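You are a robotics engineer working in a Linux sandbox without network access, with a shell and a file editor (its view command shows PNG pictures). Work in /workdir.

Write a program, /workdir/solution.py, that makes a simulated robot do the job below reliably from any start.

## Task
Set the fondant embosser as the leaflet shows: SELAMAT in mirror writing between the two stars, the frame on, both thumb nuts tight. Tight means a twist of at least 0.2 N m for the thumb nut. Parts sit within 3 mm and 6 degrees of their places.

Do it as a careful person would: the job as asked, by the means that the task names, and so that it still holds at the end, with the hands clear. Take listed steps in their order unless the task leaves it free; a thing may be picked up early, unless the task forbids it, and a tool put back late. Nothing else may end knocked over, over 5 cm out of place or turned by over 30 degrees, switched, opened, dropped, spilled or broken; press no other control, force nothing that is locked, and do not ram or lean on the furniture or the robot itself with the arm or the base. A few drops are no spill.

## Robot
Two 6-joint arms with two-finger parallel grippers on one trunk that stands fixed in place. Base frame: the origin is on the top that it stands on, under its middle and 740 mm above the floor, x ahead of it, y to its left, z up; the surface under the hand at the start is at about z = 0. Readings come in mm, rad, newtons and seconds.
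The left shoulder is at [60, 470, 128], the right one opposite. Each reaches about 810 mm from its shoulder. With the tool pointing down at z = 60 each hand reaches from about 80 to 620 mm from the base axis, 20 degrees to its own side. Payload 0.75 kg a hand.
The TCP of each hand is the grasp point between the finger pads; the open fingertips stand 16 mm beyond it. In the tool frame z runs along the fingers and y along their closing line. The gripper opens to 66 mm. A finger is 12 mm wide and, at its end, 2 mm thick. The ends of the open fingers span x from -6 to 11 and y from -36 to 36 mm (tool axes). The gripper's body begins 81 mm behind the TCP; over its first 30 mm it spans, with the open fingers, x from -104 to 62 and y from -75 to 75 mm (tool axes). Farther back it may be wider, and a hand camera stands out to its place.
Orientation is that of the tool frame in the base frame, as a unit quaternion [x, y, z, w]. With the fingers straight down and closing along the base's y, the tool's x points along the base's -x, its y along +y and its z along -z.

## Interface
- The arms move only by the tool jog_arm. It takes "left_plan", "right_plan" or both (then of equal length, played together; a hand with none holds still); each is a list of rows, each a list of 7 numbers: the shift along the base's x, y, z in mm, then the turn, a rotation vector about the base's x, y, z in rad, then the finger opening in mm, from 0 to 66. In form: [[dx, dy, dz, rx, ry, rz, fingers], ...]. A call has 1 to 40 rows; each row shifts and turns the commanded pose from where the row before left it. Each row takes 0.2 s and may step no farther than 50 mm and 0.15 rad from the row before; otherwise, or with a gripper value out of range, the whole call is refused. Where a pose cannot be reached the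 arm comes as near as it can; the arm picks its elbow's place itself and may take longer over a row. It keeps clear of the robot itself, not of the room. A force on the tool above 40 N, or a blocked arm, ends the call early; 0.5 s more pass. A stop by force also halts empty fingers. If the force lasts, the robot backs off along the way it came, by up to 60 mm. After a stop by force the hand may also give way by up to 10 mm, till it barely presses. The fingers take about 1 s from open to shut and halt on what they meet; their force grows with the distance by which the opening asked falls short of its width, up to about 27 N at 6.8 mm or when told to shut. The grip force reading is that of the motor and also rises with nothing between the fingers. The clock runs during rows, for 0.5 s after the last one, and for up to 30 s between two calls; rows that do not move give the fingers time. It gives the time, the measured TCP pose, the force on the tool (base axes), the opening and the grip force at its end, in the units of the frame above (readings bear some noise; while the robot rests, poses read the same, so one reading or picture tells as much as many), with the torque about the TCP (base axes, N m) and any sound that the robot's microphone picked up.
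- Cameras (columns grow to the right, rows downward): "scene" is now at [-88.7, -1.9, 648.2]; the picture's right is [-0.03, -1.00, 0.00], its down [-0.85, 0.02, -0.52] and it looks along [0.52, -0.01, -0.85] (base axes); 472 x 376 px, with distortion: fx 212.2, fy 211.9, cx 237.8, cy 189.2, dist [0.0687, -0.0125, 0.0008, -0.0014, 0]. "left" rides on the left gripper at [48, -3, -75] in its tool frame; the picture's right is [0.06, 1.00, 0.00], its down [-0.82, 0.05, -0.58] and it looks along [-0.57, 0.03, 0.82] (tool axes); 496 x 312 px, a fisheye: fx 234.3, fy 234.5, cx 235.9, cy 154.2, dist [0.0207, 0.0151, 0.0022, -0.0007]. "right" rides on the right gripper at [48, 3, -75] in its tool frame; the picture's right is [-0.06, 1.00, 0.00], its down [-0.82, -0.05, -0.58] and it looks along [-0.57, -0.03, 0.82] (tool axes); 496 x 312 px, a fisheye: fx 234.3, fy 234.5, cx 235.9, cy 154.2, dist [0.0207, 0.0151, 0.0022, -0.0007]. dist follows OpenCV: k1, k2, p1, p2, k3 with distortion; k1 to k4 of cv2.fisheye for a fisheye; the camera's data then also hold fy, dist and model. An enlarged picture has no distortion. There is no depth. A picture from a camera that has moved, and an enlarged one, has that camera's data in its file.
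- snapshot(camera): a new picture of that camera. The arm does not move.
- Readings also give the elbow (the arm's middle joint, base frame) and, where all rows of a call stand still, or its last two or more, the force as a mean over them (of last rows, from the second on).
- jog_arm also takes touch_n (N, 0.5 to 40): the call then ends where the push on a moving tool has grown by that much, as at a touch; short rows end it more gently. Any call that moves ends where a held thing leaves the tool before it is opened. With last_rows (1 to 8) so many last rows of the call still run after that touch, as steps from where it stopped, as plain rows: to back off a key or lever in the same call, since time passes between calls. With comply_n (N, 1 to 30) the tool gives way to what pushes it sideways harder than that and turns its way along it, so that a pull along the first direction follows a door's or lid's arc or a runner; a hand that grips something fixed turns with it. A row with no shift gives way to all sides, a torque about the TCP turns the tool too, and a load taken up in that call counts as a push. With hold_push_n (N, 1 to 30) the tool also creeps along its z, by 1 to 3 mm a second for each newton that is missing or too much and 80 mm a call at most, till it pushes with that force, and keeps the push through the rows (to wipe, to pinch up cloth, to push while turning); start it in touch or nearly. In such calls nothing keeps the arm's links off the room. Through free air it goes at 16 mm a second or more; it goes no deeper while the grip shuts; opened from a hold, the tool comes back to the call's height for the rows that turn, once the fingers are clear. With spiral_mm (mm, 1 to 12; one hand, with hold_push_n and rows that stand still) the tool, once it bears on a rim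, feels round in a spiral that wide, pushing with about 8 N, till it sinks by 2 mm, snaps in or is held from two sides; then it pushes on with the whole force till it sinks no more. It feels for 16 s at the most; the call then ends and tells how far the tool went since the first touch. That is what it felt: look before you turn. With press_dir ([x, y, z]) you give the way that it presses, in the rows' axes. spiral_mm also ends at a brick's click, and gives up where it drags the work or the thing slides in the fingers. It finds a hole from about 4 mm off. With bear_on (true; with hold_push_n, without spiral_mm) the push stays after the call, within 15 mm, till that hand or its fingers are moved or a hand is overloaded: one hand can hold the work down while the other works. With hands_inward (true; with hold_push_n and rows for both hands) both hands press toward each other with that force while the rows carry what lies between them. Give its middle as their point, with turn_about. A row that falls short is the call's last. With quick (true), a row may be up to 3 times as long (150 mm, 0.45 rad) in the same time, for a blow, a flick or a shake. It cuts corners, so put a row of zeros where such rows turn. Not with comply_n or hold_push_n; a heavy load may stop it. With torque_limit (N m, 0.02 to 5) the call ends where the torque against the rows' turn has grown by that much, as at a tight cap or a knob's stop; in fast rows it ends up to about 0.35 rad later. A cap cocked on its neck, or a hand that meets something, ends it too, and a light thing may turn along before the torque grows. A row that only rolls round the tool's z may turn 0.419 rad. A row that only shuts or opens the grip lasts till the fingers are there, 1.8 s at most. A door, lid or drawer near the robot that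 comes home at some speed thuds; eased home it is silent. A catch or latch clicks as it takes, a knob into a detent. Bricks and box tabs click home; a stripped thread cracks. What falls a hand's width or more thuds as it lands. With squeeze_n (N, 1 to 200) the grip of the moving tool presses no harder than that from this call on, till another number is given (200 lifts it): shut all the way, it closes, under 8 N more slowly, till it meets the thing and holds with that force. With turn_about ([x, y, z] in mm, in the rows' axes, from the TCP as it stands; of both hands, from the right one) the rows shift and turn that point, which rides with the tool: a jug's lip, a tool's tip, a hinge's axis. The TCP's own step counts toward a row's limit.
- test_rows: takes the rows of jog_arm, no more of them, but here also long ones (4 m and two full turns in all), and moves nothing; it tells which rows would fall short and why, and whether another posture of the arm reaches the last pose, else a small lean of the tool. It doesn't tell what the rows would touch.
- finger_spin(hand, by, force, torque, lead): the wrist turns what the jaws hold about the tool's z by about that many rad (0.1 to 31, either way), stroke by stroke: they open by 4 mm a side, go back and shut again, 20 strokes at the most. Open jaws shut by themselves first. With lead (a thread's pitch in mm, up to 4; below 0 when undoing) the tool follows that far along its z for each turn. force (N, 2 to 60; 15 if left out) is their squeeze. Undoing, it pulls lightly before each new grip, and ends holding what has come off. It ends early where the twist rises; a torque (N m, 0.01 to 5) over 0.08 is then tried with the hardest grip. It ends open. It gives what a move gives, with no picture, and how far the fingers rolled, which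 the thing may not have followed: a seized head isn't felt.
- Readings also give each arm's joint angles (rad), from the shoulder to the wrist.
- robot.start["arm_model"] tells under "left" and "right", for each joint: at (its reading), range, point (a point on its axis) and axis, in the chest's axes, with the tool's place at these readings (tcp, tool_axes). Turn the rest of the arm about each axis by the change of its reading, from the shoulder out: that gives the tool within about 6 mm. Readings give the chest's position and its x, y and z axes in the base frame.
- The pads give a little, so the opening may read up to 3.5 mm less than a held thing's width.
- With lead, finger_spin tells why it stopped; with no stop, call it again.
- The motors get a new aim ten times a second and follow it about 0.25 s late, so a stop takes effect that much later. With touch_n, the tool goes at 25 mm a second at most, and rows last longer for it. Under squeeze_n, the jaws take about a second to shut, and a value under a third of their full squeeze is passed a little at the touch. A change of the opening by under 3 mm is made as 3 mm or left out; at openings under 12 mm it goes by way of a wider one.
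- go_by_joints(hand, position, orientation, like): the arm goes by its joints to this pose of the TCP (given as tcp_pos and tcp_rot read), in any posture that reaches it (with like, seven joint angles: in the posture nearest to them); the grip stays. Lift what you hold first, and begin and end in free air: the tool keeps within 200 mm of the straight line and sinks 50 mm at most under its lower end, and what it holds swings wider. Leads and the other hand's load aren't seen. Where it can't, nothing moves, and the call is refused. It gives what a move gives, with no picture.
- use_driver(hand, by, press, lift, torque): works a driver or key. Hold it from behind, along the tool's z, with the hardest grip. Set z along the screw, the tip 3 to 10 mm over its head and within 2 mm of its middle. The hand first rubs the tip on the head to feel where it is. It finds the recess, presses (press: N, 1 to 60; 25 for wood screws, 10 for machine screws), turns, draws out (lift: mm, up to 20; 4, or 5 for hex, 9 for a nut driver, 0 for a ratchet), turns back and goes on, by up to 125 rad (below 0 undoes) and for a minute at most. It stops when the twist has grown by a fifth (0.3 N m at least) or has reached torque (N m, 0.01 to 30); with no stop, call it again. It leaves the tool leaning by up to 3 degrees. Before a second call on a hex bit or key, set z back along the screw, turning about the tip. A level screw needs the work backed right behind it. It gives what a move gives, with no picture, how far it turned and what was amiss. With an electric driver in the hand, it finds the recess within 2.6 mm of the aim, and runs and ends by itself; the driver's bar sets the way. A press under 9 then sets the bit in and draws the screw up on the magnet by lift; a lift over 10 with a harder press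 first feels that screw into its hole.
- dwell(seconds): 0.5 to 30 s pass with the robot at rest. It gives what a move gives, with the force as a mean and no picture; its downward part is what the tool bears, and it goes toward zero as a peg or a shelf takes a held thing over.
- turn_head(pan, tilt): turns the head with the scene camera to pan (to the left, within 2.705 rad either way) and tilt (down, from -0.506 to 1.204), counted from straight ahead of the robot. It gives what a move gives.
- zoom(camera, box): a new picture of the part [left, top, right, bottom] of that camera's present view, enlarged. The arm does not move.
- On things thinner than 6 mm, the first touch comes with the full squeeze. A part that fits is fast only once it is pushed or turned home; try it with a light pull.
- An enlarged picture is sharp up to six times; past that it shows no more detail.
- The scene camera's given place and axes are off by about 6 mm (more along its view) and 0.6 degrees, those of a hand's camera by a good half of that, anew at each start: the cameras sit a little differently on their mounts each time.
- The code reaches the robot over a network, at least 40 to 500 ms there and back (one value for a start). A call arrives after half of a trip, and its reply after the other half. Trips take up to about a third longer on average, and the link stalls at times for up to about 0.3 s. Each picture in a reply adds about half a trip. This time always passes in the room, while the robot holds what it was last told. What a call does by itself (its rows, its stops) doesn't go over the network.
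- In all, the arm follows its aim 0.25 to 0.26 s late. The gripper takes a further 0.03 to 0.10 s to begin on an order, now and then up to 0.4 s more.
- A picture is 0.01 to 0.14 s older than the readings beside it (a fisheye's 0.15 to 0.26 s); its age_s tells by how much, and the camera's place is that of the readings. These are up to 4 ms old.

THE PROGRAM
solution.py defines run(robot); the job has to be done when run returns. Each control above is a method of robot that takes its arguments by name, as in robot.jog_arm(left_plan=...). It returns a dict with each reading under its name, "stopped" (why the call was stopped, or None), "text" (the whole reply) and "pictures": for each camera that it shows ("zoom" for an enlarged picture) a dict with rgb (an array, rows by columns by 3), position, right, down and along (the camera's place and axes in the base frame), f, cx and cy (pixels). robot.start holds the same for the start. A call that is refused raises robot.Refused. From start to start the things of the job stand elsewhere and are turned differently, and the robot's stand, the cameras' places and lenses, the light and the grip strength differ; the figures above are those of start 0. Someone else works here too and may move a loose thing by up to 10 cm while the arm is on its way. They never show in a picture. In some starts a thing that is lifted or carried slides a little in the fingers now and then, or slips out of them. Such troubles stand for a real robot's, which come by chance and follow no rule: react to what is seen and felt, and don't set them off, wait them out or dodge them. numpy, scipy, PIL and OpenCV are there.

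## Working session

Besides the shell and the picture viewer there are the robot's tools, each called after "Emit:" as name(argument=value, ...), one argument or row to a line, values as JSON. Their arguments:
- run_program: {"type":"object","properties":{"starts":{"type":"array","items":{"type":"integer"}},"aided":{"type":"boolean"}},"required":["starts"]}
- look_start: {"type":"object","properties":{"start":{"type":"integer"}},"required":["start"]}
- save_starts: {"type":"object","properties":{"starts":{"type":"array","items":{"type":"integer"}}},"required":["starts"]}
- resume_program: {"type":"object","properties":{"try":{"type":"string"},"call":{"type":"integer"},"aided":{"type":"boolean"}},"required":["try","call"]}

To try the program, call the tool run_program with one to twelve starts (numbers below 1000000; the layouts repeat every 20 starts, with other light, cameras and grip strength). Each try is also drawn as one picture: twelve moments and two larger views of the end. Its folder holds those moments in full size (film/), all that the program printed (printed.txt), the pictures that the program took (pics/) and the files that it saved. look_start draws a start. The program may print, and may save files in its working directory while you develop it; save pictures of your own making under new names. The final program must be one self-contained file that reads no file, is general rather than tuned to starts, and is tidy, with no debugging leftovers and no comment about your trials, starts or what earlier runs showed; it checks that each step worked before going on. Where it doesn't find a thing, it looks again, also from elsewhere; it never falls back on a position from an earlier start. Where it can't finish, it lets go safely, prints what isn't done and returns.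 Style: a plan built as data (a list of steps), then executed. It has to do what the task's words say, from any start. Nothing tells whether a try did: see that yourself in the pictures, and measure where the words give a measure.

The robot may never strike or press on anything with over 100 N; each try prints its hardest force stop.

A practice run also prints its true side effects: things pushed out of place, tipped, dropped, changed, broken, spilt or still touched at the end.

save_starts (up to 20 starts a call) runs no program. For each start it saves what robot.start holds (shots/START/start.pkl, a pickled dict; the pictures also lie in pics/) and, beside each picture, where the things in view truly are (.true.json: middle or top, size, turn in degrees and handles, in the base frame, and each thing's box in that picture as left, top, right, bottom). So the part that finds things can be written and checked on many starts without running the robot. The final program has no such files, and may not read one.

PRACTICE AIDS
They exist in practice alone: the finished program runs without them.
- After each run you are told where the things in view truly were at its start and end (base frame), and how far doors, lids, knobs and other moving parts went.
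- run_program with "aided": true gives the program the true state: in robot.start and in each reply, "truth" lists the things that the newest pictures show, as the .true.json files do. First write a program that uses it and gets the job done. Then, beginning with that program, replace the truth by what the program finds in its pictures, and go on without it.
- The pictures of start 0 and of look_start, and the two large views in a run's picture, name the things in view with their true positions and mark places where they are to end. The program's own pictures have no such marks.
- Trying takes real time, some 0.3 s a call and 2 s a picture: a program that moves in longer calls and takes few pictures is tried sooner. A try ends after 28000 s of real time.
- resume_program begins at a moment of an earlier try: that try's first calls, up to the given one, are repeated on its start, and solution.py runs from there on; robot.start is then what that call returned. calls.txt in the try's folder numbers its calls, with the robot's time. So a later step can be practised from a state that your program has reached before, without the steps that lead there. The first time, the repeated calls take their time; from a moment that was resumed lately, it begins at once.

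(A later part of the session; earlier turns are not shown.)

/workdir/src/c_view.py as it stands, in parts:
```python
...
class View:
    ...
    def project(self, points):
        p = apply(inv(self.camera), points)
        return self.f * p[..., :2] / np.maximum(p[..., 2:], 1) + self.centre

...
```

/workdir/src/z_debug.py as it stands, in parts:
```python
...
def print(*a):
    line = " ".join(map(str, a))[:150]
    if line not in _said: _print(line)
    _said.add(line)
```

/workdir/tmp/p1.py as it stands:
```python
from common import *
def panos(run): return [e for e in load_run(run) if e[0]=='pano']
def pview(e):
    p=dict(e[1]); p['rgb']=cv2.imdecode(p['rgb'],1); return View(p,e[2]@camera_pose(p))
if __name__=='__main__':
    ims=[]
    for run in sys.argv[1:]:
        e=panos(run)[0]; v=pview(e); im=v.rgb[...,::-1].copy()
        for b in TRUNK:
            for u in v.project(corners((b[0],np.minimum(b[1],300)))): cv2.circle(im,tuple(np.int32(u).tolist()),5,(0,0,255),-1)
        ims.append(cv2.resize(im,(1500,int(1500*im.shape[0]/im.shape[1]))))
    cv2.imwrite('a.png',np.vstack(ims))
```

Emit:
run_program(
  starts=[21,22,24,35,36,38,39,47],
  aided=true,
)

```text
start 21: the program ran to its end; ended at 1299 s after 674 calls; force stops 0; side effects: none; picture: runs/040_start21/film.png
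truly, at the start (base frame, mm): star tile middle [178.0, 211.0, 26.0], turned -96.0 degrees; letter t tile middle [176.0, -262.0, 26.0], turned -118.0 degrees; letter a tile middle [334.0, 158.0, 26.0], turned -106.0 degrees; letter m tile middle [304.0, -245.0, 26.0], turned -121.0 degrees; letter a tile middle [233.0, 325.0, 26.0], turned -60.0 degrees; letter l tile middle [228.0, -113.0, 26.0], turned 15.0 degrees; letter e tile middle [372.0, 317.0, 26.0], turned 139.0 degrees; letter s tile middle [422.0, 186.0, 26.0], turned -11.0 degrees; star tile middle [329.0, -350.0, 26.0], turned 13.0 degrees; clamp frame middle [425.0, -35.0, 28.0], turned -90.0 degrees; thumb nut middle [425.0, -245.0, 24.0], turned 180.0 degrees; thumb nut middle [425.0, -310.0, 24.0], turned 180.0 degrees; embosser bed middle [305.0, -35.0, 34.0], turned -90.0 degrees; embosser work board middle [325.0, -35.0, 12.0], turned -90.0 degrees; fondant embosser leaflet middle [615.0, 90.0, 133.0], turned -91.0 degrees
truly, at the end (base frame, mm): star tile middle [305.0, 63.0, 38.0], turned -90.0 degrees; letter t tile middle [305.0, 39.0, 38.0], turned -90.0 degrees; letter a tile middle [305.0, 15.0, 38.0], turned -90.0 degrees; letter m tile middle [305.0, -10.0, 38.0], turned -90.0 degrees; letter a tile middle [305.0, -34.0, 38.0], turned -90.0 degrees; letter l tile middle [305.0, -60.0, 38.0], turned -90.0 degrees; letter e tile middle [305.0, -84.0, 38.0], turned -90.0 degrees; letter s tile middle [305.0, -109.0, 38.0], turned 90.0 degrees; star tile middle [305.0, -133.0, 38.0], turned 90.0 degrees; clamp frame middle [305.0, -34.0, 35.0], turned -90.0 degrees; thumb nut middle [305.0, 103.0, 49.0], turned 159.0 degrees; thumb nut middle [305.0, -173.0, 49.0], turned 173.0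 degrees; embosser bed middle [305.0, -35.0, 34.0], turned -90.0 degrees
The embosser is set.
calls 674 pictures 167 cpu 100

start 22: the program ran to its end; ended at 1291 s after 625 calls; force stops 0; side effects: none; picture: runs/040_start22/film.png
truly, at the start (base frame, mm): star tile middle [207.0, 235.0, 26.0], turned -110.0 degrees; letter t tile middle [203.0, -130.0, 26.0], turned -67.0 degrees; letter a tile middle [345.0, 225.0, 26.0], turned -87.0 degrees; letter m tile middle [345.0, -195.0, 26.0], turned -93.0 degrees; letter a tile middle [177.0, 8.0, 26.0], turned -79.0 degrees; letter l tile middle [213.0, -279.0, 26.0], turned 128.0 degrees; letter e tile middle [401.0, 367.0, 26.0], turned 108.0 degrees; letter s tile middle [281.0, 374.0, 26.0], turned -116.0 degrees; star tile middle [449.0, -349.0, 26.0], turned 142.0 degrees; clamp frame middle [425.0, 15.0, 28.0], turned -90.0 degrees; thumb nut middle [425.0, -195.0, 24.0], turned 180.0 degrees; thumb nut middle [428.0, -240.0, 24.0], turned 3.0 degrees; embosser bed middle [305.0, 15.0, 34.0], turned -90.0 degrees; embosser work board middle [325.0, 15.0, 12.0], turned -90.0 degrees; fondant embosser leaflet middle [605.0, 60.0, 133.0], turned -87.0 degrees
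truly, at the end (base frame, mm): star tile middle [305.0, 113.0, 38.0], turned -90.0 degrees; letter t tile middle [305.0, 88.0, 38.0], turned -90.0 degrees; letter a tile middle [305.0, 14.0, 38.0], turned -90.0 degrees; letter m tile middle [305.0, 39.0, 38.0], turned -90.0 degrees; letter a tile middle [305.0, 64.0, 38.0], turned -90.0 degrees; letter l tile middle [305.0, -10.0, 38.0], turned -90.0 degrees; letter e tile middle [304.0, -34.0, 38.0], turned -90.0 degrees; letter s tile middle [304.0, -58.0, 38.0], turned -90.0 degrees; star tile middle [304.0, -84.0, 38.0], turned 90.0 degrees; clamp frame middle [305.0, 14.0, 35.0], turned -90.0 degrees; thumb nut middle [305.0, 153.0, 49.0], turned 154.0 degrees; thumb nut middle [304.0, -123.0, 49.0], turned -17.0 degrees
The embosser is set.
calls 625 pictures 162 cpu 94

start 24: the program ran to its end; ended at 1452 s after 665 calls; force stops 0; side effects: none; picture: runs/040_start24/film.png
truly, at the start (base frame, mm): star tile middle [228.0, 318.0, 26.0], turned 54.0 degrees; letter t tile middle [204.0, -140.0, 26.0], turned -124.0 degrees; letter a tile middle [387.0, 159.0, 26.0], turned 45.0 degrees; letter m tile middle [369.0, -236.0, 26.0], turned 73.0 degrees; letter a tile middle [197.0, 139.0, 26.0], turned -63.0 degrees; letter l tile middle [218.0, 37.0, 26.0], turned 28.0 degrees; letter e tile middle [308.0, 200.0, 26.0], turned 114.0 degrees; letter s tile middle [416.0, 272.0, 26.0], turned 164.0 degrees; star tile middle [403.0, -394.0, 26.0], turned 30.0 degrees; clamp frame middle [425.0, -35.0, 28.0], turned -90.0 degrees; thumb nut middle [420.0, -237.0, 24.0], turned 162.0 degrees; thumb nut middle [425.0, -310.0, 24.0], turned 180.0 degrees; embosser bed middle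 [305.0, -35.0, 34.0], turned -90.0 degrees; embosser work board middle [325.0, -35.0, 12.0], turned -90.0 degrees; fondant embosser leaflet middle [620.0, -87.0, 133.0], turned -89.0 degrees
truly, at the end (base frame, mm): star tile middle [305.0, 64.0, 38.0], turned 90.0 degrees; letter t tile middle [305.0, 40.0, 38.0], turned -90.0 degrees; letter a tile middle [305.0, -34.0, 38.0], turned -90.0 degrees; letter m tile middle [305.0, -10.0, 38.0], turned -90.0 degrees; letter a tile middle [305.0, 15.0, 38.0], turned -90.0 degrees; letter l tile middle [305.0, -59.0, 38.0], turned -90.0 degrees; letter e tile middle [305.0, -84.0, 38.0], turned -90.0 degrees; letter s tile middle [305.0, -107.0, 38.0], turned 90.0 degrees; star tile middle [305.0, -133.0, 38.0], turned 90.0 degrees; clamp frame middle [305.0, -35.0, 35.0], turned -90.0 degrees; thumb nut middle [305.0, 104.0, 49.0], turned 111.0 degrees; thumb nut middle [305.0, -172.0, 49.0], turned 176.0 degrees
The embosser is set.
calls 665 pictures 174 cpu 93

start 35: the program ran to its end; ended at 1421 s after 752 calls; force stops 0; side effects: none; picture: runs/040_start35/film.png
truly, at the start (base frame, mm): star tile middle [256.0, 297.0, 26.0], turned -1.0 degrees; letter t tile middle [231.0, -336.0, 26.0], turned 11.0 degrees; letter a tile middle [414.0, 157.0, 26.0], turned -81.0 degrees; letter m tile middle [345.0, -245.0, 26.0], turned -93.0 degrees; letter a tile middle [160.0, 211.0, 19.0], turned 89.0 degrees; letter l tile middle [197.0, -184.0, 26.0], turned -162.0 degrees; letter e tile middle [311.0, 298.0, 26.0], turned -101.0 degrees; letter s tile middle [321.0, 214.0, 26.0], turned 8.0 degrees; star tile middle [391.0, -405.0, 26.0], turned 62.0 degrees; clamp frame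 middle [425.0, -35.0, 28.0], turned -90.0 degrees; thumb nut middle [425.0, -245.0, 24.0], turned 180.0 degrees; thumb nut middle [425.0, -310.0, 24.0], turned 180.0 degrees; embosser bed middle [305.0, -35.0, 34.0], turned -90.0 degrees; embosser work board middle [325.0, -35.0, 12.0], turned -90.0 degrees; fondant embosser leaflet middle [596.0, -4.0, 133.0], turned -90.0 degrees
truly, at the end (base frame, mm): star tile middle [302.0, 64.0, 38.0], turned 91.0 degrees; letter t tile middle [303.0, 39.0, 38.0], turned -90.0 degrees; letter a tile middle [303.0, 15.0, 38.0], turned -90.0 degrees; letter m tile middle [304.0, -9.0, 38.0], turned -90.0 degrees; letter a tile middle [304.0, -34.0, 38.0], turned -90.0 degrees; letter l tile middle [303.0, -59.0, 38.0], turned -89.0 degrees; letter e tile middle [304.0, -83.0, 38.0], turned -90.0 degrees; letter s tile middle [304.0, -107.0, 38.0], turned -89.0 degrees; star tile middle [304.0, -132.0, 38.0], turned 90.0 degrees; clamp frame middle [304.0, -35.0, 35.0], turned -89.0 degrees; thumb nut middle [303.0, 104.0, 49.0], turned 158.0 degrees; thumb nut middle [305.0, -172.0, 49.0], turned 160.0 degrees; embosser bed middle [304.0, -34.0, 34.0], turned -90.0 degrees
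seat the T in pocket 2: the part is not where it was
seat the S in pocket 8: the part is not where it was
The embosser is set.
calls 752 pictures 219 cpu 110

start 36: the program ran to its end; ended at 1960 s after 874 calls; force stops 0; side effects: none; picture: runs/040_start36/film.png
truly, at the start (base frame, mm): star tile middle [179.0, 129.0, 26.0], turned -62.0 degrees; letter t tile middle [210.0, -155.0, 26.0], turned -21.0 degrees; letter a tile middle [462.0, 115.0, 26.0], turned -96.0 degrees; letter m tile middle [345.0, -295.0, 26.0], turned -93.0 degrees; letter a tile middle [202.0, -211.0, 26.0], turned 86.0 degrees; letter l tile middle [193.0, -343.0, 26.0], turned 139.0 degrees; letter e tile middle [457.0, 202.0, 26.0], turned 123.0 degrees; letter s tile middle [349.0, 152.0, 26.0], turned -87.0 degrees; star tile middle [304.0, -458.0, 26.0], turned -72.0 degrees; clamp frame middle [425.0, -85.0, 28.0], turned -90.0 degrees; thumb nut middle [425.0, -295.0, 24.0], turned 180.0 degrees; thumb nut middle [425.0, -360.0, 24.0], turned 180.0 degrees; embosser bed middle [305.0, -85.0, 34.0], turned -90.0 degrees; embosser work board middle [325.0, -85.0, 12.0], turned -90.0 degrees; fondant embosser leaflet middle [596.0, -69.0, 133.0], turned -91.0 degrees
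truly, at the end (base frame, mm): star tile middle [305.0, 13.0, 38.0], turned -90.0 degrees; letter t tile middle [305.0, -13.0, 38.0], turned -90.0 degrees; letter a tile middle [305.0, -86.0, 38.0], turned -90.0 degrees; letter m tile middle [305.0, -62.0, 38.0], turned -90.0 degrees; letter a tile middle [305.0, -37.0, 38.0], turned -90.0 degrees; letter l tile middle [305.0, -110.0, 38.0], turned -90.0 degrees; letter e tile middle [305.0, -135.0, 38.0], turned -90.0 degrees; letter s tile middle [305.0, -159.0, 38.0], turned -90.0 degrees; star tile middle [305.0, -184.0, 38.0], turned -90.0 degrees; clamp frame middle [305.0, -86.0, 35.0], turned -90.0 degrees; thumb nut middle [404.0, -304.0, 24.0], turned -2.0 degrees; thumb nut middle [305.0, 52.0, 49.0], turned -170.0 degrees; embosser bed middle [305.0, -86.0, 34.0], turned -90.0 degrees; embosser work board middle [325.0, -85.0, 12.0], turned -90.0 degrees
seat the A in pocket 5: the part is not where it was
seat the E in pocket 7: the part is not where it was
seat the left thumb nut: the left arm stopped: stopped in row 5 (left hand): the held thing left the tool; the commanded pose is now the measured one
seat the right thumb nut: the part is not where it was
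Not done: seat the right thumb nut; tighten the right thumb nut; survey the finished embosser
calls 874 pictures 382 cpu 546

start 38: the program ran to its end; ended at 1301 s after 689 calls; force stops 0; side effects: none; picture: runs/040_start38/film.png
truly, at the start (base frame, mm): star tile middle [177.0, 167.0, 26.0], turned 26.0 degrees; letter t tile middle [229.0, -64.0, 26.0], turned -169.0 degrees; letter a tile middle [379.0, 147.0, 26.0], turned -105.0 degrees; letter m tile middle [285.0, -248.0, 26.0], turned 92.0 degrees; letter a tile middle [197.0, 66.0, 26.0], turned -93.0 degrees; letter l tile middle [156.0, -134.0, 18.0], turned -101.0 degrees; letter e tile middle [397.0, 294.0, 26.0], turned -87.0 degrees; letter s tile middle [311.0, 295.0, 26.0], turned 155.0 degrees; star tile middle [291.0, -363.0, 26.0], turned -52.0 degrees; clamp frame middle [425.0, -35.0, 28.0], turned -90.0 degrees; thumb nut middle [425.0, -245.0, 24.0], turned 180.0 degrees; thumb nut middle [425.0, -310.0, 24.0], turned 180.0 degrees; embosser bed middle [305.0, -35.0, 34.0], turned -90.0 degrees; embosser work board middle [325.0, -35.0, 12.0], turned -90.0 degrees; fondant embosser leaflet middle [612.0, -65.0, 133.0], turned -90.0 degrees
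truly, at the end (base frame, mm): star tile middle [303.0, 63.0, 38.0], turned 90.0 degrees; letter t tile middle [303.0, 38.0, 38.0], turned -89.0 degrees; letter a tile middle [303.0, -35.0, 38.0], turned -90.0 degrees; letter m tile middle [303.0, -10.0, 38.0], turned -90.0 degrees; letter a tile middle [303.0, 15.0, 38.0], turned -90.0 degrees; letter l tile middle [303.0, -59.0, 38.0], turned -90.0 degrees; letter e tile middle [303.0, -83.0, 38.0], turned -90.0 degrees; letter s tile middle [303.0, -109.0, 38.0], turned 90.0 degrees; star tile middle [303.0, -133.0, 38.0], turned -90.0 degrees; clamp frame middle [303.0, -35.0, 35.0], turned -90.0 degrees; thumb nut middle [303.0, 103.0, 49.0], turned 141.0 degrees; thumb nut middle [304.0, -173.0, 49.0], turned 148.0 degrees; embosser bed middle [303.0, -35.0, 34.0], turned -90.0 degrees
The embosser is set.
calls 689 pictures 179 cpu 109

start 39: the program ran to its end; ended at 1794 s after 814 calls; force stops 0; side effects: none; picture: runs/040_start39/film.png
truly, at the start (base frame, mm): star tile middle [232.0, -70.0, 26.0], turned 53.0 degrees; letter t tile middle [229.0, -340.0, 26.0], turned -115.0 degrees; letter a tile middle [472.0, 181.0, 26.0], turned -177.0 degrees; letter m tile middle [345.0, -245.0, 26.0], turned -93.0 degrees; letter a tile middle [228.0, 223.0, 26.0], turned -123.0 degrees; letter l tile middle [258.0, -286.0, 26.0], turned 113.0 degrees; letter e tile middle [386.0, 297.0, 26.0], turned -65.0 degrees; letter s tile middle [275.0, 306.0, 26.0], turned 161.0 degrees; star tile middle [323.0, -388.0, 26.0], turned -25.0 degrees; clamp frame middle [425.0, -35.0, 28.0], turned -90.0 degrees; thumb nut middle [425.0, -245.0, 24.0], turned 180.0 degrees; thumb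 nut middle [444.0, -307.0, 24.0], turned 168.0 degrees; embosser bed middle [305.0, -35.0, 34.0], turned -90.0 degrees; embosser work board middle [325.0, -35.0, 12.0], turned -90.0 degrees; fondant embosser leaflet middle [631.0, -22.0, 133.0], turned -90.0 degrees
truly, at the end (base frame, mm): star tile middle [304.0, 63.0, 38.0], turned -90.0 degrees; letter t tile middle [305.0, 38.0, 38.0], turned -90.0 degrees; letter a tile middle [305.0, -35.0, 38.0], turned -90.0 degrees; letter m tile middle [305.0, -11.0, 38.0], turned -90.0 degrees; letter a tile middle [304.0, 14.0, 38.0], turned -91.0 degrees; letter l tile middle [305.0, -59.0, 38.0], turned -90.0 degrees; letter e tile middle [305.0, -84.0, 38.0], turned -90.0 degrees; letter s tile middle [304.0, -109.0, 38.0], turned 90.0 degrees; star tile middle [305.0, -133.0, 38.0], turned -90.0 degrees; clamp frame middle [305.0, -34.0, 35.0], turned -90.0 degrees; thumb nut middle [362.0, -205.0, 27.0], turned 131.0 degrees; thumb nut middle [305.0, 103.0, 49.0], turned 113.0 degrees
seat the M in pocket 4: the part is not where it was
seat the A in pocket 5: the part is not where it was
seat the left thumb nut: the right arm stopped: stopped in row 8 (right hand): the held thing left the tool; the commanded pose is now the measured on
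seat the right thumb nut: the part is not where it was
seat the right thumb nut: the part is nowhere to be seen
Not done: seat the right thumb nut; tighten the right thumb nut; survey the finished embosser
calls 814 pictures 353 cpu 275

start 47: the program ran to its end; ended at 1538 s after 718 calls; force stops 0; side effects: none; picture: runs/040_start47/film.png
truly, at the start (base frame, mm): star tile middle [145.0, 148.0, 10.0], turned 156.0 degrees; letter t tile middle [157.0, -271.0, 19.0], turned 81.0 degrees; letter a tile middle [388.0, 153.0, 26.0], turned -28.0 degrees; letter m tile middle [316.0, -240.0, 26.0], turned 81.0 degrees; letter a tile middle [201.0, -61.0, 26.0], turned -125.0 degrees; letter l tile middle [141.0, 28.0, 10.0], turned -39.0 degrees; letter e tile middle [289.0, 271.0, 26.0], turned -170.0 degrees; letter s tile middle [451.0, 257.0, 26.0], turned 154.0 degrees; star tile middle [301.0, -340.0, 26.0], turned 90.0 degrees; clamp frame middle [425.0, -35.0, 28.0], turned -90.0 degrees; thumb nut middle [425.0, -245.0, 24.0], turned 180.0 degrees; thumb nut middle [431.0, -317.0, 24.0], turned 104.0 degrees; embosser bed middle [305.0, -35.0, 34.0], turned -90.0 degrees; embosser work board middle [325.0, -35.0, 12.0], turned -90.0 degrees; fondant embosser leaflet middle [596.0, 8.0, 133.0], turned -90.0 degrees
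truly, at the end (base frame, mm): star tile middle [305.0, 63.0, 38.0], turned 90.0 degrees; letter t tile middle [306.0, 38.0, 38.0], turned -90.0 degrees; letter a tile middle [305.0, -35.0, 38.0], turned -90.0 degrees; letter m tile middle [306.0, -11.0, 38.0], turned -90.0 degrees; letter a tile middle [306.0, 14.0, 38.0], turned -90.0 degrees; letter l tile middle [305.0, -59.0, 38.0], turned -90.0 degrees; letter e tile middle [305.0, -84.0, 38.0], turned -90.0 degrees; letter s tile middle [305.0, -108.0, 38.0], turned 90.0 degrees; star tile middle [305.0, -134.0, 38.0], turned 90.0 degrees; clamp frame middle [305.0, -35.0, 35.0], turned -90.0 degrees; thumb nut middle [305.0, 103.0, 49.0], turned 142.0 degrees; thumb nut middle [305.0, -173.0, 49.0], turned 64.0 degrees; embosser bed middle [305.0, -35.0, 34.0], turned -90.0 degrees
seat the T in pocket 2: the part is not where it was
The embosser is set.
calls 718 pictures 195 cpu 158
```

```bash
cd /workdir; f=runs/040_start36/notes.txt; n=$(grep -n "STEP seat the left thumb" $f | head -1 | cut -d: -f1); tail -n +$n $f | grep -v "  roll\|  seat \|settle\|^CALL\|  NUT \[" | cut -c1-190 | head -120
```

```text
STEP seat the left thumb nut 472 1196.1
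leg nut right False [ 425.36 -291.69   13.68] tilt 0.36 [220.   0.  14.] lean 0.0 27
  see nut 475 0.64 [-0.63  0.26  0.92  0.61  0.23 -0.46]
  see nut 477 0.67 [ 0.26  0.41 -0.25  0.07  0.17 -0.03]
  width 25.2
  see nut 484 0.76 [ 0.27  0.81 -1.06  0.09  0.24  0.  ]
  see nut 489 0.6 [ 0.13 -0.89  1.38 -0.06 -0.08 -0.25]
STEP seat the left thumb nut 489 1236.9
leg nut left True [221.34  -1.73  15.38] tilt 0.1 [305.83  57.5   39.  ] lean 0.0 27
  see nut 492 0.69 [ 0.04  1.32 -0.1   0.27  0.08  0.1 ]
  see nut 494 0.71 [ 0.12  0.04  0.38 -0.38 -0.13  0.06]
  width 25.2
STOPPED 499 jog_arm stopped in row 5 (left hand): the held thing left the tool; the commanded pose is now the measured one
TROUBLE the left arm stopped: stopped in row 5 (left hand): the held thing left the tool; the commanded pose is now the measured one 
STEP free_hands both hands 499 1262.1
STEP survey the parts 500 1267.3
bed 0.77 [305.16 -80.73  13.95   0.04  -0.1   -0.24]
frame 0.73 [304.04 -80.    32.35  -0.31  -0.22  -0.46]
  peak nut 0.58 [[ 426. -358.   26.]]
  found nut 1.35 ('nut', 0, 1.35, 0)
  peak nut 0.43 [[148. 592.  26.]]
  found nut 0.96 ('nut', 0, 0.96, 0) ('nut', 90, 1.02, 0) ('nut', 32, 1.08, 0)
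  peak nut 0.41 [[178. 586.  26.]]
  found nut 0.74 ('nut', 0, 0.71, 0) ('nut', 90, 0.8, 0) ('nut', 28, 0.84, 0)
  peak nut 0.32 [[226.  40.  26.]]
  found nut 0.74 ('nut', 1, 0.74, 0) ('nut', 90, 0.66, 0) ('nut', 77, 0.73, 0)
STEP seat the left thumb nut 519 1267.3
leg nut right False [ 424.85 -356.82   13.92] tilt 0.34 [220.   0.  14.] lean 0.0 27
  see nut 521 0.73 [-1.    1.18  0.41 -0.89  0.2   0.03]
  see nut 523 0.72 [ 0.18 -0.55 -0.6   0.1   0.01 -0.01]
  width 25.9
  see nut 536 0.71 [-0.23 -0.15 -0.69  0.02 -0.22  0.01]
  see nut 543 0.71 [ 0.12 -0.08  1.29 -0.13  0.01  0.37]
STEP seat the left thumb nut 543 1330.3
leg nut left True [219.3    0.35  15.29] tilt 0.13 [305.74  57.67  39.  ] lean 0.0 27
  see nut 546 0.75 [ 0.87  0.66  0.59 -0.36  0.25  0.02]
  see nut 548 0.72 [-0.37  0.11 -0.19 -0.04  0.08  0.  ]
  width 25.9
  see nut 558 0.75 [ 0.79 -0.99 -1.21 -0.25 -0.34 -0.01]
  bed 558 0.75 [ 0.   -0.86 -1.03 -0.15  0.22  0.03]
  OFF [ 0.18 -4.75 29.07 -0.55 -0.43 -0.15] 29.26
  see nut 560 0.75 [ 0.04  0.08 -0.54 -0.06 -0.98  0.  ]
  bed 560 0.76 [ 0.19 -0.27 -0.74 -0.05  0.09 -0.02]
  OFF [-0.25 -0.76 19.43 -0.08 -0.92 -0.18] 19.74
  see nut 568 0.76 [-0.31  0.11 -0.2  -0.64 -0.56  0.02]
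  bed 568 0.77 [ 0.43  0.1  -0.89 -0.01  0.03  0.01]
  OFF [ 0.07 -0.64 11.1  -1.3   0.88 -0.12] 11.6
  see nut 570 0.76 [-0.19 -0.25 -5.06  0.15 -0.35  0.01]
  bed 570 0.76 [ 0.38  0.31 -0.85 -0.01  0.2  -0.03]
  SEATED [-0.11  0.49  6.06 -1.15  0.69 -0.  ]
STEP tighten the left thumb nut 570 1382.5
  see nut 573 0.75 [ 0.33 -0.92 -0.02  0.28 -0.05  0.  ]
  see nut 583 0.72 [-0.34 -0.01 -0.1   0.26 -0.01  0.  ]
  see nut 595 0.75 [ 0.01  0.48 -1.04  0.3   0.01  0.  ]
  see nut 605 0.75 [ 0.28  0.02 -0.97  0.21 -0.08  0.  ]
  see nut 614 0.75 [ 0.02 -0.17 -0.99  0.27 -0.04  0.  ]
  see nut 622 0.76 [-0.09 -0.13 -0.1   0.14 -0.09 -0.  ]
  see nut 634 0.74 [ 0.11 -0.11 -1.29  0.12 -0.1   0.  ]
  see nut 643 0.76 [-0.17 -0.02 -0.73  0.1   0.03 -0.  ]
STOPPED 649 jog_arm stopped in row 6 (left hand): the torque grew by the amount asked; the commanded pose is now the measured one
  see nut 653 0.79 [-0.04  0.41 -0.5   0.09 -0.12  0.  ]
  see nut 670 0.72 [ 0.46  0.57  0.39 -0.24 -0.15 -0.02]
  see nut 671 0.8 [ 0.01 -0.19 -0.2  -0.39 -0.14 -0.03]
  bed 671 0.77 [-0.16  1.39  0.38  0.01  0.42  0.04]
  NUT END [ 0.12  0.74  0.88 -0.    0.36 -0.  ]
STEP seat the right thumb nut 671 1609.6
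leg nut left False [161.29 622.8   12.98] tilt 90.22 [242.  130.   27.5] lean 90.0 27
  see nut 673 0.46 [ 5.21  4.61  3.6  -2.59  1.27  1.73]
TROUBLE the part is not where it was 
STEP free_hands both hands 673 1628.3
STEP survey the parts 674 1633.8
bed 0.77 [305.6  -81.11  13.87   0.03  -0.07  -0.27]
frame 0.73 [304.99 -81.4   32.11  -0.34  -0.35  -0.46]
  peak nut 0.43 [[148. 588.  26.]]
  found nut 1.0 ('nut', 0, 1.0, 0) ('nut', 90, 1.0, 0) ('nut', 64, 1.08, 0)
  peak nut 0.41 [[180. 584.  26.]]
  found nut 0.78 ('nut', 0, 0.78, 0) ('nut', 90, 0.73, 0) ('nut', 28, 0.81, 0)
  peak nut 0.32 [[226.  40.  26.]]
  found nut 0.74 ('nut', 1, 0.74, 0) ('nut', 90, 0.66, 0) ('nut', 77, 0.7, 0)
STEP seat the right thumb nut 693 1633.8
leg nut left False [156.27 606.73  -0.09] tilt 0.21 [220.   0.  14.] lean 0.0 27
  see nut 695 0.48 [-7.39  2.25  0.45 -1.72  0.21 -0.25]
  peak nut 0.44 [[112. 600.  26.]]
  found nut 0.84 ('nut', 1, 0.81, 0) ('nut', 90, 0.9, 0) ('nut', 90, 0.89, 0)
  peak nut 0.33 [[116. 584.  26.]]
  found nut 0.88 ('nut', 1, 0.88, 0) ('nut', 90, 0.85, 0) ('nut', 61, 0.89, 0)
  peak nut 0.32 [[172. 518.  26.]]
  found nut 0.96 ('nut', 1, 0.96, 0) ('nut', 90, 0.95, 0) ('nut', 57, 1.01, 0)
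  peak nut 0.29 [[368. 512.  26.]]
  found nut 0.82 ('nut', 0, 0.82, 0) ('nut', 90, 0.87, 0) ('nut', 60, 0.91, 0)
  peak nut 0.31 [[190. 600.  26.]]
  found nut 0.62 ('nut', 0, 0.59, 0) ('nut', 89, 0.68, 0) ('nut', 86, 0.74, 0)
  peak nut 0.3 [[412. 514.  26.]]
  found nut 0.93 ('nut', 1, 0.91, 0) ('nut', 90, 0.89, 0) ('nut', 60, 1.05, 0)
  peak nut 0.29 [[396. 512.  26.]]
  found nut 0.92 ('nut', 1, 0.92, 0) ('nut', 90, 0.89, 0) ('nut', 58, 0.98, 0)
  peak nut 0.27 [[380. 514.  26.]]
  found nut 0.88 ('nut', 1, 0.88, 0) ('nut', 90, 0.9, 0) ('nut', 61, 0.92, 0)
  peak nut 0.56 [[234.  48.  26.]]
  found nut 1.19 ('nut', 0, 1.19, 0) ('nut', 90, 1.16, 0) ('nut', 36, 1.27, 0)
STEP seat the right thumb nut 702 1678.7
leg nut right True [233.88  51.17  13.77] tilt 0.45 [ 304.95 -219.51   39.  ] lean 0.0 27
  see nut 705 0.63 [ 0.48 -9.44 -5.82  0.7   1.16  0.11]
STEP seat the right thumb nut 705 1691.8
leg nut right True [234.36  41.73   7.95] tilt 1.19 [ 304.95 -219.51   39.  ] lean 0.0 27
  see nut 708 0.63 [-0.83  0.55 -0.14 -0.33 -0.63  0.05]
  see nut 710 0.61 [-0.21 -0.14 -0.61 -0.12 -0.49 -0.04]
  width 25.2
  see nut 724 0.57 [ 0.63  1.52 -1.03  1.23  0.7   0.01]
TROUBLE the part is not where it was 
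STEP free_hands both hands 724 1729.6
STEP survey the parts 729 1743.7
bed 0.77 [305.59 -81.11  13.87   0.03  -0.07  -0.27]
frame 0.73 [304.21 -81.52  33.25   0.28  -0.1   -0.08]
  peak nut 0.57 [[ 398. -294.   26.]]
  found nut 1.18 ('nut', 0, 1.18, 0) ('nut', 90, 1.18, 0) ('nut', 91, 1.18, 0)
  peak nut 0.43 [[148. 590.  26.]]
  found nut 1.07 ('nut', 0, 1.07, 0) ('nut', 91, 1.01, 0) ('nut', 26, 1.11, 0)
  peak nut 0.4 [[180. 586.  26.]]
  found nut 0.74 ('nut', 0, 0.73, 0) ('nut', 90, 0.8, 0) ('nut', 26, 0.85, 0)
```

```bash
cd /workdir; f=runs/040_start39/notes.txt; n=$(grep -n "STEP seat the left thumb" $f | head -1 | cut -d: -f1); tail -n +$n $f | grep -v "  roll\|  seat \|settle\|^CALL\|  NUT \[" | cut -c1-190 | head -100
```

```text
STEP seat the left thumb nut 366 795.2
leg nut right False [ 435.2  -233.16   13.89] tilt 0.31 [230.   0.  14.] lean 0.0 27
  see nut 369 0.75 [-1.76 -0.61  1.86  0.18 -0.35 -0.1 ]
  see nut 371 0.75 [-0.03  0.16 -0.1  -0.08 -0.1  -0.05]
  width 25.1
STOPPED 376 jog_arm stopped in row 8 (right hand): the held thing left the tool; the commanded pose is now the measured one
TROUBLE the right arm stopped: stopped in row 8 (right hand): the held thing left the tool; the commanded pose is now the measured one 
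STEP free_hands both hands 376 828.9
STEP survey the parts 377 833.5
bed 0.76 [314.62 -22.65  14.02  -0.07  -0.05  -0.19]
frame 0.73 [313.75 -23.    32.23  -0.25  -0.4   -0.39]
  peak nut 0.58 [[ 454. -296.   26.]]
  found nut 1.29 ('nut', 0, 1.29, 0) ('nut', 89, 1.15, 0) ('nut', 6, 1.28, 0)
  peak nut 0.51 [[150. 600.  26.]]
  found nut 1.0 ('nut', 0, 1.0, 0) ('nut', 90, 1.01, 0) ('nut', 64, 1.05, 0)
  peak nut 0.54 [[190. 600.  26.]]
  found nut 0.93 ('nut', 0, 0.93, 0) ('nut', 90, 0.95, 0) ('nut', 43, 0.97, 0)
  peak nut 0.45 [[274. 600.  26.]]
  found nut 0.8 ('nut', 0, 0.8, 0) ('nut', 90, 0.82, 0) ('nut', 75, 0.84, 0)
  peak nut 0.45 [[306. 600.  26.]]
  found nut 0.79 ('nut', 0, 0.79, 0) ('nut', 90, 0.81, 0) ('nut', 47, 0.81, 0)
STEP seat the left thumb nut 393 833.5
leg nut right False [ 453.79 -295.38   13.8 ] tilt 0.33 [230.   0.  14.] lean 0.0 27
  see nut 395 0.65 [-1.94 -0.04  2.9   0.14 -0.96  0.84]
  see nut 397 0.69 [-0.35 -0.11 -0.47 -0.07 -0.19  0.  ]
  width 25.2
  see nut 404 0.78 [ 1.02 -0.22 -1.29 -0.34 -0.59 -0.  ]
  see nut 409 0.67 [-1.06  0.89  1.4   0.08  0.09 -1.05]
STEP seat the left thumb nut 409 889.6
leg nut left True [228.41  -0.18  15.4 ] tilt 0.12 [315.09 115.75  39.  ] lean 0.0 27
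  see nut 412 0.73 [ 1.27 -0.61 -0.41 -0.19 -0.51  0.01]
  see nut 414 0.77 [ 0.07 -0.08  0.19 -0.1  -0.19  0.03]
  width 25.1
  see nut 428 0.75 [ 0.17 -0.64 -1.66 -0.49 -0.47 -0.  ]
  bed 428 0.74 [-0.14  0.23 -0.22 -0.31 -0.24 -0.15]
  OFF [ 1.75 -1.48 22.65  0.03 -1.26 -0.04] 23.07
  see nut 436 0.75 [ 0.15 -0.55 -1.06 -0.94 -0.27  0.  ]
  bed 436 0.73 [-0.18  0.23  0.01 -0.08 -0.03 -0.01]
  OFF [ 0.06  0.59  9.66  0.8   0.65 -0.16] 9.93
  see nut 438 0.78 [-0.25  0.09 -2.86 -0.68 -0.56  0.02]
  bed 438 0.74 [ 0.12 -0.08 -0.17 -0.01  0.12  0.03]
  SEATED [-0.09  0.62  6.63  0.21  0.25  0.  ]
STEP tighten the left thumb nut 438 949.7
  see nut 441 0.73 [-1.07 -1.31 -0.35  0.17 -0.04 -0.  ]
  see nut 453 0.74 [ 0.13  0.06 -0.85  0.02 -0.07  0.  ]
  see nut 465 0.76 [ 0.   -0.04 -0.77  0.08 -0.   -0.  ]
  see nut 474 0.75 [ 0.15 -0.08 -0.79  0.1   0.08 -0.  ]
  see nut 486 0.74 [ 0.05 -0.11 -0.8  -0.04 -0.   -0.  ]
  see nut 498 0.76 [-0.14 -0.05 -0.81  0.12  0.02 -0.  ]
  see nut 510 0.76 [ 0.09  0.38 -1.05  0.04  0.06 -0.  ]
  see nut 521 0.77 [ 0.21 -0.24 -0.9   0.09 -0.01 -0.  ]
STOPPED 529 jog_arm stopped in row 10 (left hand): the torque grew by the amount asked; the commanded pose is now the measured one
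  see nut 533 0.76 [-0.05  0.91  0.07  0.04 -0.31 -0.  ]
  see nut 557 0.74 [-0.58  0.33 -0.19 -0.01 -0.22 -0.  ]
  see nut 573 0.72 [ 0.43  0.09 -0.66  0.05 -0.17 -0.  ]
  see nut 585 0.72 [ 0.83 -0.3   1.   -0.75 -0.27 -0.05]
  see nut 586 0.79 [-0.04 -0.13  0.04 -0.7   0.05 -0.03]
  bed 586 0.72 [ 0.41  0.19 -0.14 -0.21  0.14 -0.07]
  NUT END [ 0.2   0.05  0.42 -0.77 -0.49 -0.  ]
STEP seat the right thumb nut 586 1284.5
leg nut left False [161.15 611.66  -0.34] tilt 0.24 [230.   0.  14.] lean 0.0 27
  see nut 588 0.5 [-0.22 -0.25  1.42 -0.74 -0.51  0.37]
TROUBLE the part is not where it was 
STEP free_hands both hands 588 1302.8
STEP survey the parts 589 1308.2
bed 0.77 [314.64 -22.43  13.88   0.04  -0.04  -0.04]
frame 0.73 [313.98 -22.31  32.01   0.45  -0.44   0.22]
  peak nut 0.51 [[150. 600.  26.]]
  found nut 0.99 ('nut', 0, 0.99, 0) ('nut', 90, 0.94, 0) ('nut', 73, 1.05, 0)
  peak nut 0.54 [[190. 600.  26.]]
  found nut 0.91 ('nut', 1, 0.91, 0) ('nut', 90, 0.9, 0) ('nut', 58, 0.92, 0)
  peak nut 0.46 [[274. 600.  26.]]
  found nut 0.82 ('nut', 1, 0.82, 0) ('nut', 90, 0.84, 0) ('nut', 16, 0.86, 0)
  peak nut 0.45 [[528. 600.  26.]]
  found nut 0.72 ('nut', 0, 0.72, 0) ('nut', 90, 0.68, 0) ('nut', 75, 0.71, 0)
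STEP seat the right thumb nut 605 1308.2
leg nut left False [161.11 610.61  -0.11] tilt 0.03 [230.   0.  14.] lean 25.0 27
  see nut 607 0.48 [ 1.94 -3.38  0.65  0.93  0.5  -0.  ]
  peak nut 0.42 [[390. 568.  26.]]
  found nut 1.05 ('nut', 0, 1.03, 0) ('nut', 91, 1.11, 0) ('nut', 95, 1.13, 0)
  peak nut 0.37 [[120. 600.  26.]]
  found nut 0.54 ('nut', 0, 0.54, 0) ('nut', 90, 0.53, 0) ('nut', 17, 0.6, 0)
  peak nut 0.37 [[398. 582.  26.]]
  found nut 1.01 ('nut', 1, 1.0, 0) ('nut', 90, 1.07, 0) ('nut', 95, 1.13, 0)
  peak nut 0.36 [[374. 566.  26.]]
  found nut 1.04 ('nut', 0, 0.97, 0) ('nut', 90, 1.1, 0) ('nut', 59, 1.11, 0)
  peak nut 0.36 [[200. 582.  26.]]
  found nut 0.83 ('nut', 0, 0.83, 0) ('nut', 90, 0.73, 0) ('nut', 65, 0.81, 0)
  peak nut 0.35 [[208. 568.  26.]]
  found nut 0.81 ('nut', 0, 0.81, 0) ('nut', 90, 0.78, 0) ('nut', 105, 0.8, 0)
  peak nut 0.32 [[198. 598.  26.]]
  found nut 0.86 ('nut', 1, 0.86, 0) ('nut', 90, 0.81, 0) ('nut', 64, 0.83, 0)
  peak nut 0.3 [[482. 566.  26.]]
  found nut 1.04 ('nut', 0, 0.97, 0) ('nut', 90, 1.1, 0) ('nut', 29, 1.12, 0)
  peak nut 0.54 [[ 370. -194.   26.]]
  found nut 0.85 ('nut', 0, 0.84, 0) ('nut', 89, 0.91, 0) ('nut', 68, 0.95, 0)
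  peak nut 0.45 [[ 374. -210.   26.]]
  found nut 0.93 ('nut', 0, 0.84, 0) ('nut', 89, 0.94, 0) ('nut', 75, 1.05, 0)
  peak nut 0.43 [[ 366. -178.   26.]]
  found nut 0.82 ('nut', 0, 0.78, 0) ('nut', 90, 0.88, 0) ('nut', 67, 0.92, 0)
```

```bash
cd /workdir/tmp; cat > p2.py <<'E'
from p1 import *
# run index x y ...
a=sys.argv[1:]; ims=[]
for k in range(0,len(a),4):
    e=panos(a[k])[int(a[k+1])]; v=pview(e); p=np.array([float(a[k+2]),float(a[k+3]),24]); u=np.int32(v.project(p))
    im=v.rgb[...,::-1][max(0,u[1]-70):u[1]+70,u[0]-90:u[0]+90]; ims.append(cv2.resize(im,(540,420),interpolation=cv2.INTER_CUBIC))
    print([(t['centre'],t['yaw'],t['tilt']) for t in e[6] if 'nut' in t['name']])
while len(ims)%3: ims.append(0*ims[0])
cv2.imwrite('a.png',np.vstack([np.hstack(ims[k:k+3]) for k in range(0,len(ims),3)]))
E
python3 - <<'E'
from p1 import *
for r in ('040_start36','040_start39'): print(len(panos(r)))
E
python3 p2.py 040_start36 0 425 -320 040_start36 4 226 40 040_start36 7 404 -304 040_start39 0 435 -260 040_start39 4 370 -195 040_start39 5 370 -195; sed -n 110,225p ../src/b_shapes.py
```

```text
12
13
[([425.0, -295.0, 24.0], 180.0, 0), ([425.0, -360.0, 24.0], 180.0, 0)]
[([425.0, -295.0, 24.0], 180.0, 0), ([425.0, -360.0, 24.0], 180.0, 0)]
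[([403.0, -301.0, 24.0], -107.0, 180), ([305.0, 52.0, 49.0], -170.0, 0)]
[([425.0, -245.0, 24.0], 180.0, 0), ([444.0, -307.0, 24.0], 168.0, 0)]
[([362.0, -205.0, 27.0], 131.0, 90), ([444.0, -307.0, 24.0], 168.0, 0)]
[([362.0, -205.0, 27.0], 131.0, 90), ([305.0, 103.0, 49.0], 113.0, 0)]
    def inked(self, points, extra=0.0):
        cell = np.clip(np.round(points[..., :2] * 10 + 150).astype(int), 0, 299)
        level = np.abs(points[..., 2] - (BODY_TOP + GLYPH_TOP) / 2) < (GLYPH_TOP - BODY_TOP) / 2 + extra
        return level & (self.ink[cell[..., 1], cell[..., 0]] > 0)

    def hidden(self, eye, points):
        rays = points + unit(eye - points) * np.array([0.6, 1.3, 2.2, 3.3, 4.8, 6.8, 9.3, 12])[:, None, None]
        return super().hidden(eye, points) | self.inked(rays).any(0)


def bed_shape():
    """The origin is under the bed's middle; its FRONT label lies toward -x."""
    bed = Shape(4.0)
    bed.bounds = ((-40, -160, 0), (40, 160, PLATE_TOP))
    bed.rect(((-38.5, -30, 0), (-29.8, 30, 0)), POCKET_FLOOR, 1, 1)
    bed.rounding, bed.boxes = 1.35, [((-39.7, -160, 0), (39.7, 160, POCKET_FLOOR))]
    bed.rect(bed.boxes[0], POCKET_FLOOR, 1, 1)
    bed.rounding = 0.75
    bed.block(28.2, 155.7, POCKET_FLOOR, PLATE_TOP + 0.1, True)
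    walls = [-155.5]
    for y in np.arange(-4, 5) * PITCH:
        pocket = ((-17.7, y - 10.65, 0), (17.7, y + 10.65, 0))
        bed.rect(pocket, PLATE_TOP + 0.1, 1, -1)
        bed.rect(pocket, POCKET_FLOOR - 0.15, 0, -1)
        walls += [y - 10.65, y + 10.65]
    spans = [(-28, 28, a, b) for a, b in np.reshape(walls + [155.5], (-1, 2))]
    spans += [(-28, -17.7, -155.5, 155.5), (17.7, 28, -155.5, 155.5)]
    bed.boxes += [((x0, y0, POCKET_FLOOR - 1), (x1, y1, PLATE_TOP)) for x0, x1, y0, y1 in spans]
    for y in (-STUD_Y, STUD_Y):
        bed.barrel(y, PLATE_TOP + 2, STUD_TOP - 1, 3.0)
    return bed


def set_bed_shape():
    """The bed with all its tiles, whose tops show through the frame's window."""
    bed = bed_shape()
    for k, glyph in enumerate(ROW):
        tile, at = TILES[glyph], np.array([0, (4 - k) * PITCH, POCKET_FLOOR])
        tops = tile.edges[(tile.edges[:, 2] >= BODY_TOP) & (tile.edges[:, 8] == 1)]
        bed.edges = np.vstack([bed.edges, tops[::2] + np.r_[at, np.zeros(11)]])
        bed.boxes += [box + at for box in tile.boxes]
    return bed


def board_shape():
    board = Shape(12.0)
    board.bounds = board.block(150, 420, 0, BOARD_TOP, True)
    board.boxes = [board.bounds]
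    return board


def leaflet_shape():
    """The sheet's lower part; the origin is in the middle of its lower edge."""
    sheet = Shape(6.0)
    sheet.bounds = ((0, -212, -4), (1, 212, 285))
    for a, b in (((0, -210, 0), (0, 210, 0)), ((0, -210, 0), (0, -210, 90)), ((0, 210, 0), (0, 210, 90))):
        sheet.line(a, b, -X, -X)
    return sheet


def frame_shape():
    frame = Shape(4.0)
    frame.bounds = frame.block(26, 155, 0, FRAME_TOP)
    window = ((-14, -109.5, 0), (14, 109.5, 0))
    frame.rect(window, FRAME_TOP, 1, -1)
    frame.rect(window, 0, 0, -1)
    for y in (-STUD_Y, STUD_Y):
        frame.ring(y, FRAME_TOP, 3.6, 1, -1, 12)
    spans = [(-26, -14, -155, 155), (14, 26, -155, 155), (-26, 26, -155, -109.5), (-26, 26, 109.5, 155)]
    frame.boxes = [((x0, y0, 0), (x1, y1, FRAME_TOP)) for x0, x1, y0, y1 in spans]
    return frame


def clamped_bed_shape():
    bed, frame = set_bed_shape(), frame_shape()
    bed.edges = np.vstack([bed.edges, frame.edges + np.r_[FRAME_LEVEL * Z, np.zeros(11)]])
    bed.boxes += [box + FRAME_LEVEL * Z for box in frame.boxes]
    return bed


def nut_shape():
    nut = Shape(2.5)
    nut.bounds = ((-13.5, -13.5, 0), (13.5, 13.5, NUT_TOP))
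    nut.ring(0, NUT_TOP, 13.1, 1, 1, 48)
    nut.ring(0, NUT_TOP, 3.15, 1, -1, 24)
    nut.ring(0, 8, 13.1, -1, 1, 48)
    nut.barrel(0, 8, NUT_TOP, 13.3)
    nut.ring(0, 0, 6.5, -1, 1, 24)
    nut.ring(0, 0, 3.15, -1, -1, 24)
    nut.solids = [nut.edges[::3, :3]]
    nut.boxes = [((-x, -y, 8), (x, y, NUT_TOP)) for x, y in ((9.2, 9.2), (12, 5), (5, 12))]
    return nut


def fingertip_shape(opening):
    """The fingertips' outline as the hand's camera sees it, in the tool's axes."""
    tips = Shape(0.6)
    for s in (-1, 1):
        line = [(x, s * (opening / 2 + y), z) for x, y, z in
                ((10.8, 5.0, 5.5), (8.74, 0.07, 16.17), (-1.55, 0, 15.82), (-7.5, 1.65, -0.8))]
        for a, b in zip(line, line[1:]):
            tips.line(a, b, -Z, -Z)
    return tips


def finger_points(opening, depths=(0, 5, 10, 16, 24, 34, 48, 64, 80, 97)):
    """For each finger, points on its edges at these distances from its tip, in the tool's axes."""
    return [np.array([(x, s * (opening / 2 + y), 16 - d) for d in depths for y in (0, 2 + 0.36 * d)
                      for x in np.linspace(-1.6 - 0.36 * d, 8.8 + 0.2 * d, 3)]) for s in (-1, 1)]


TILES = {glyph: TileShape(glyph) for glyph in [*GLYPHS, "?"]}
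SHAPES = {**TILES, "frame": frame_shape(), "nut": nut_shape(), "board": board_shape(), "leaflet": leaflet_shape(),
          "bed": bed_shape(), "set bed": set_bed_shape(), "clamped bed": clamped_bed_shape()}
```

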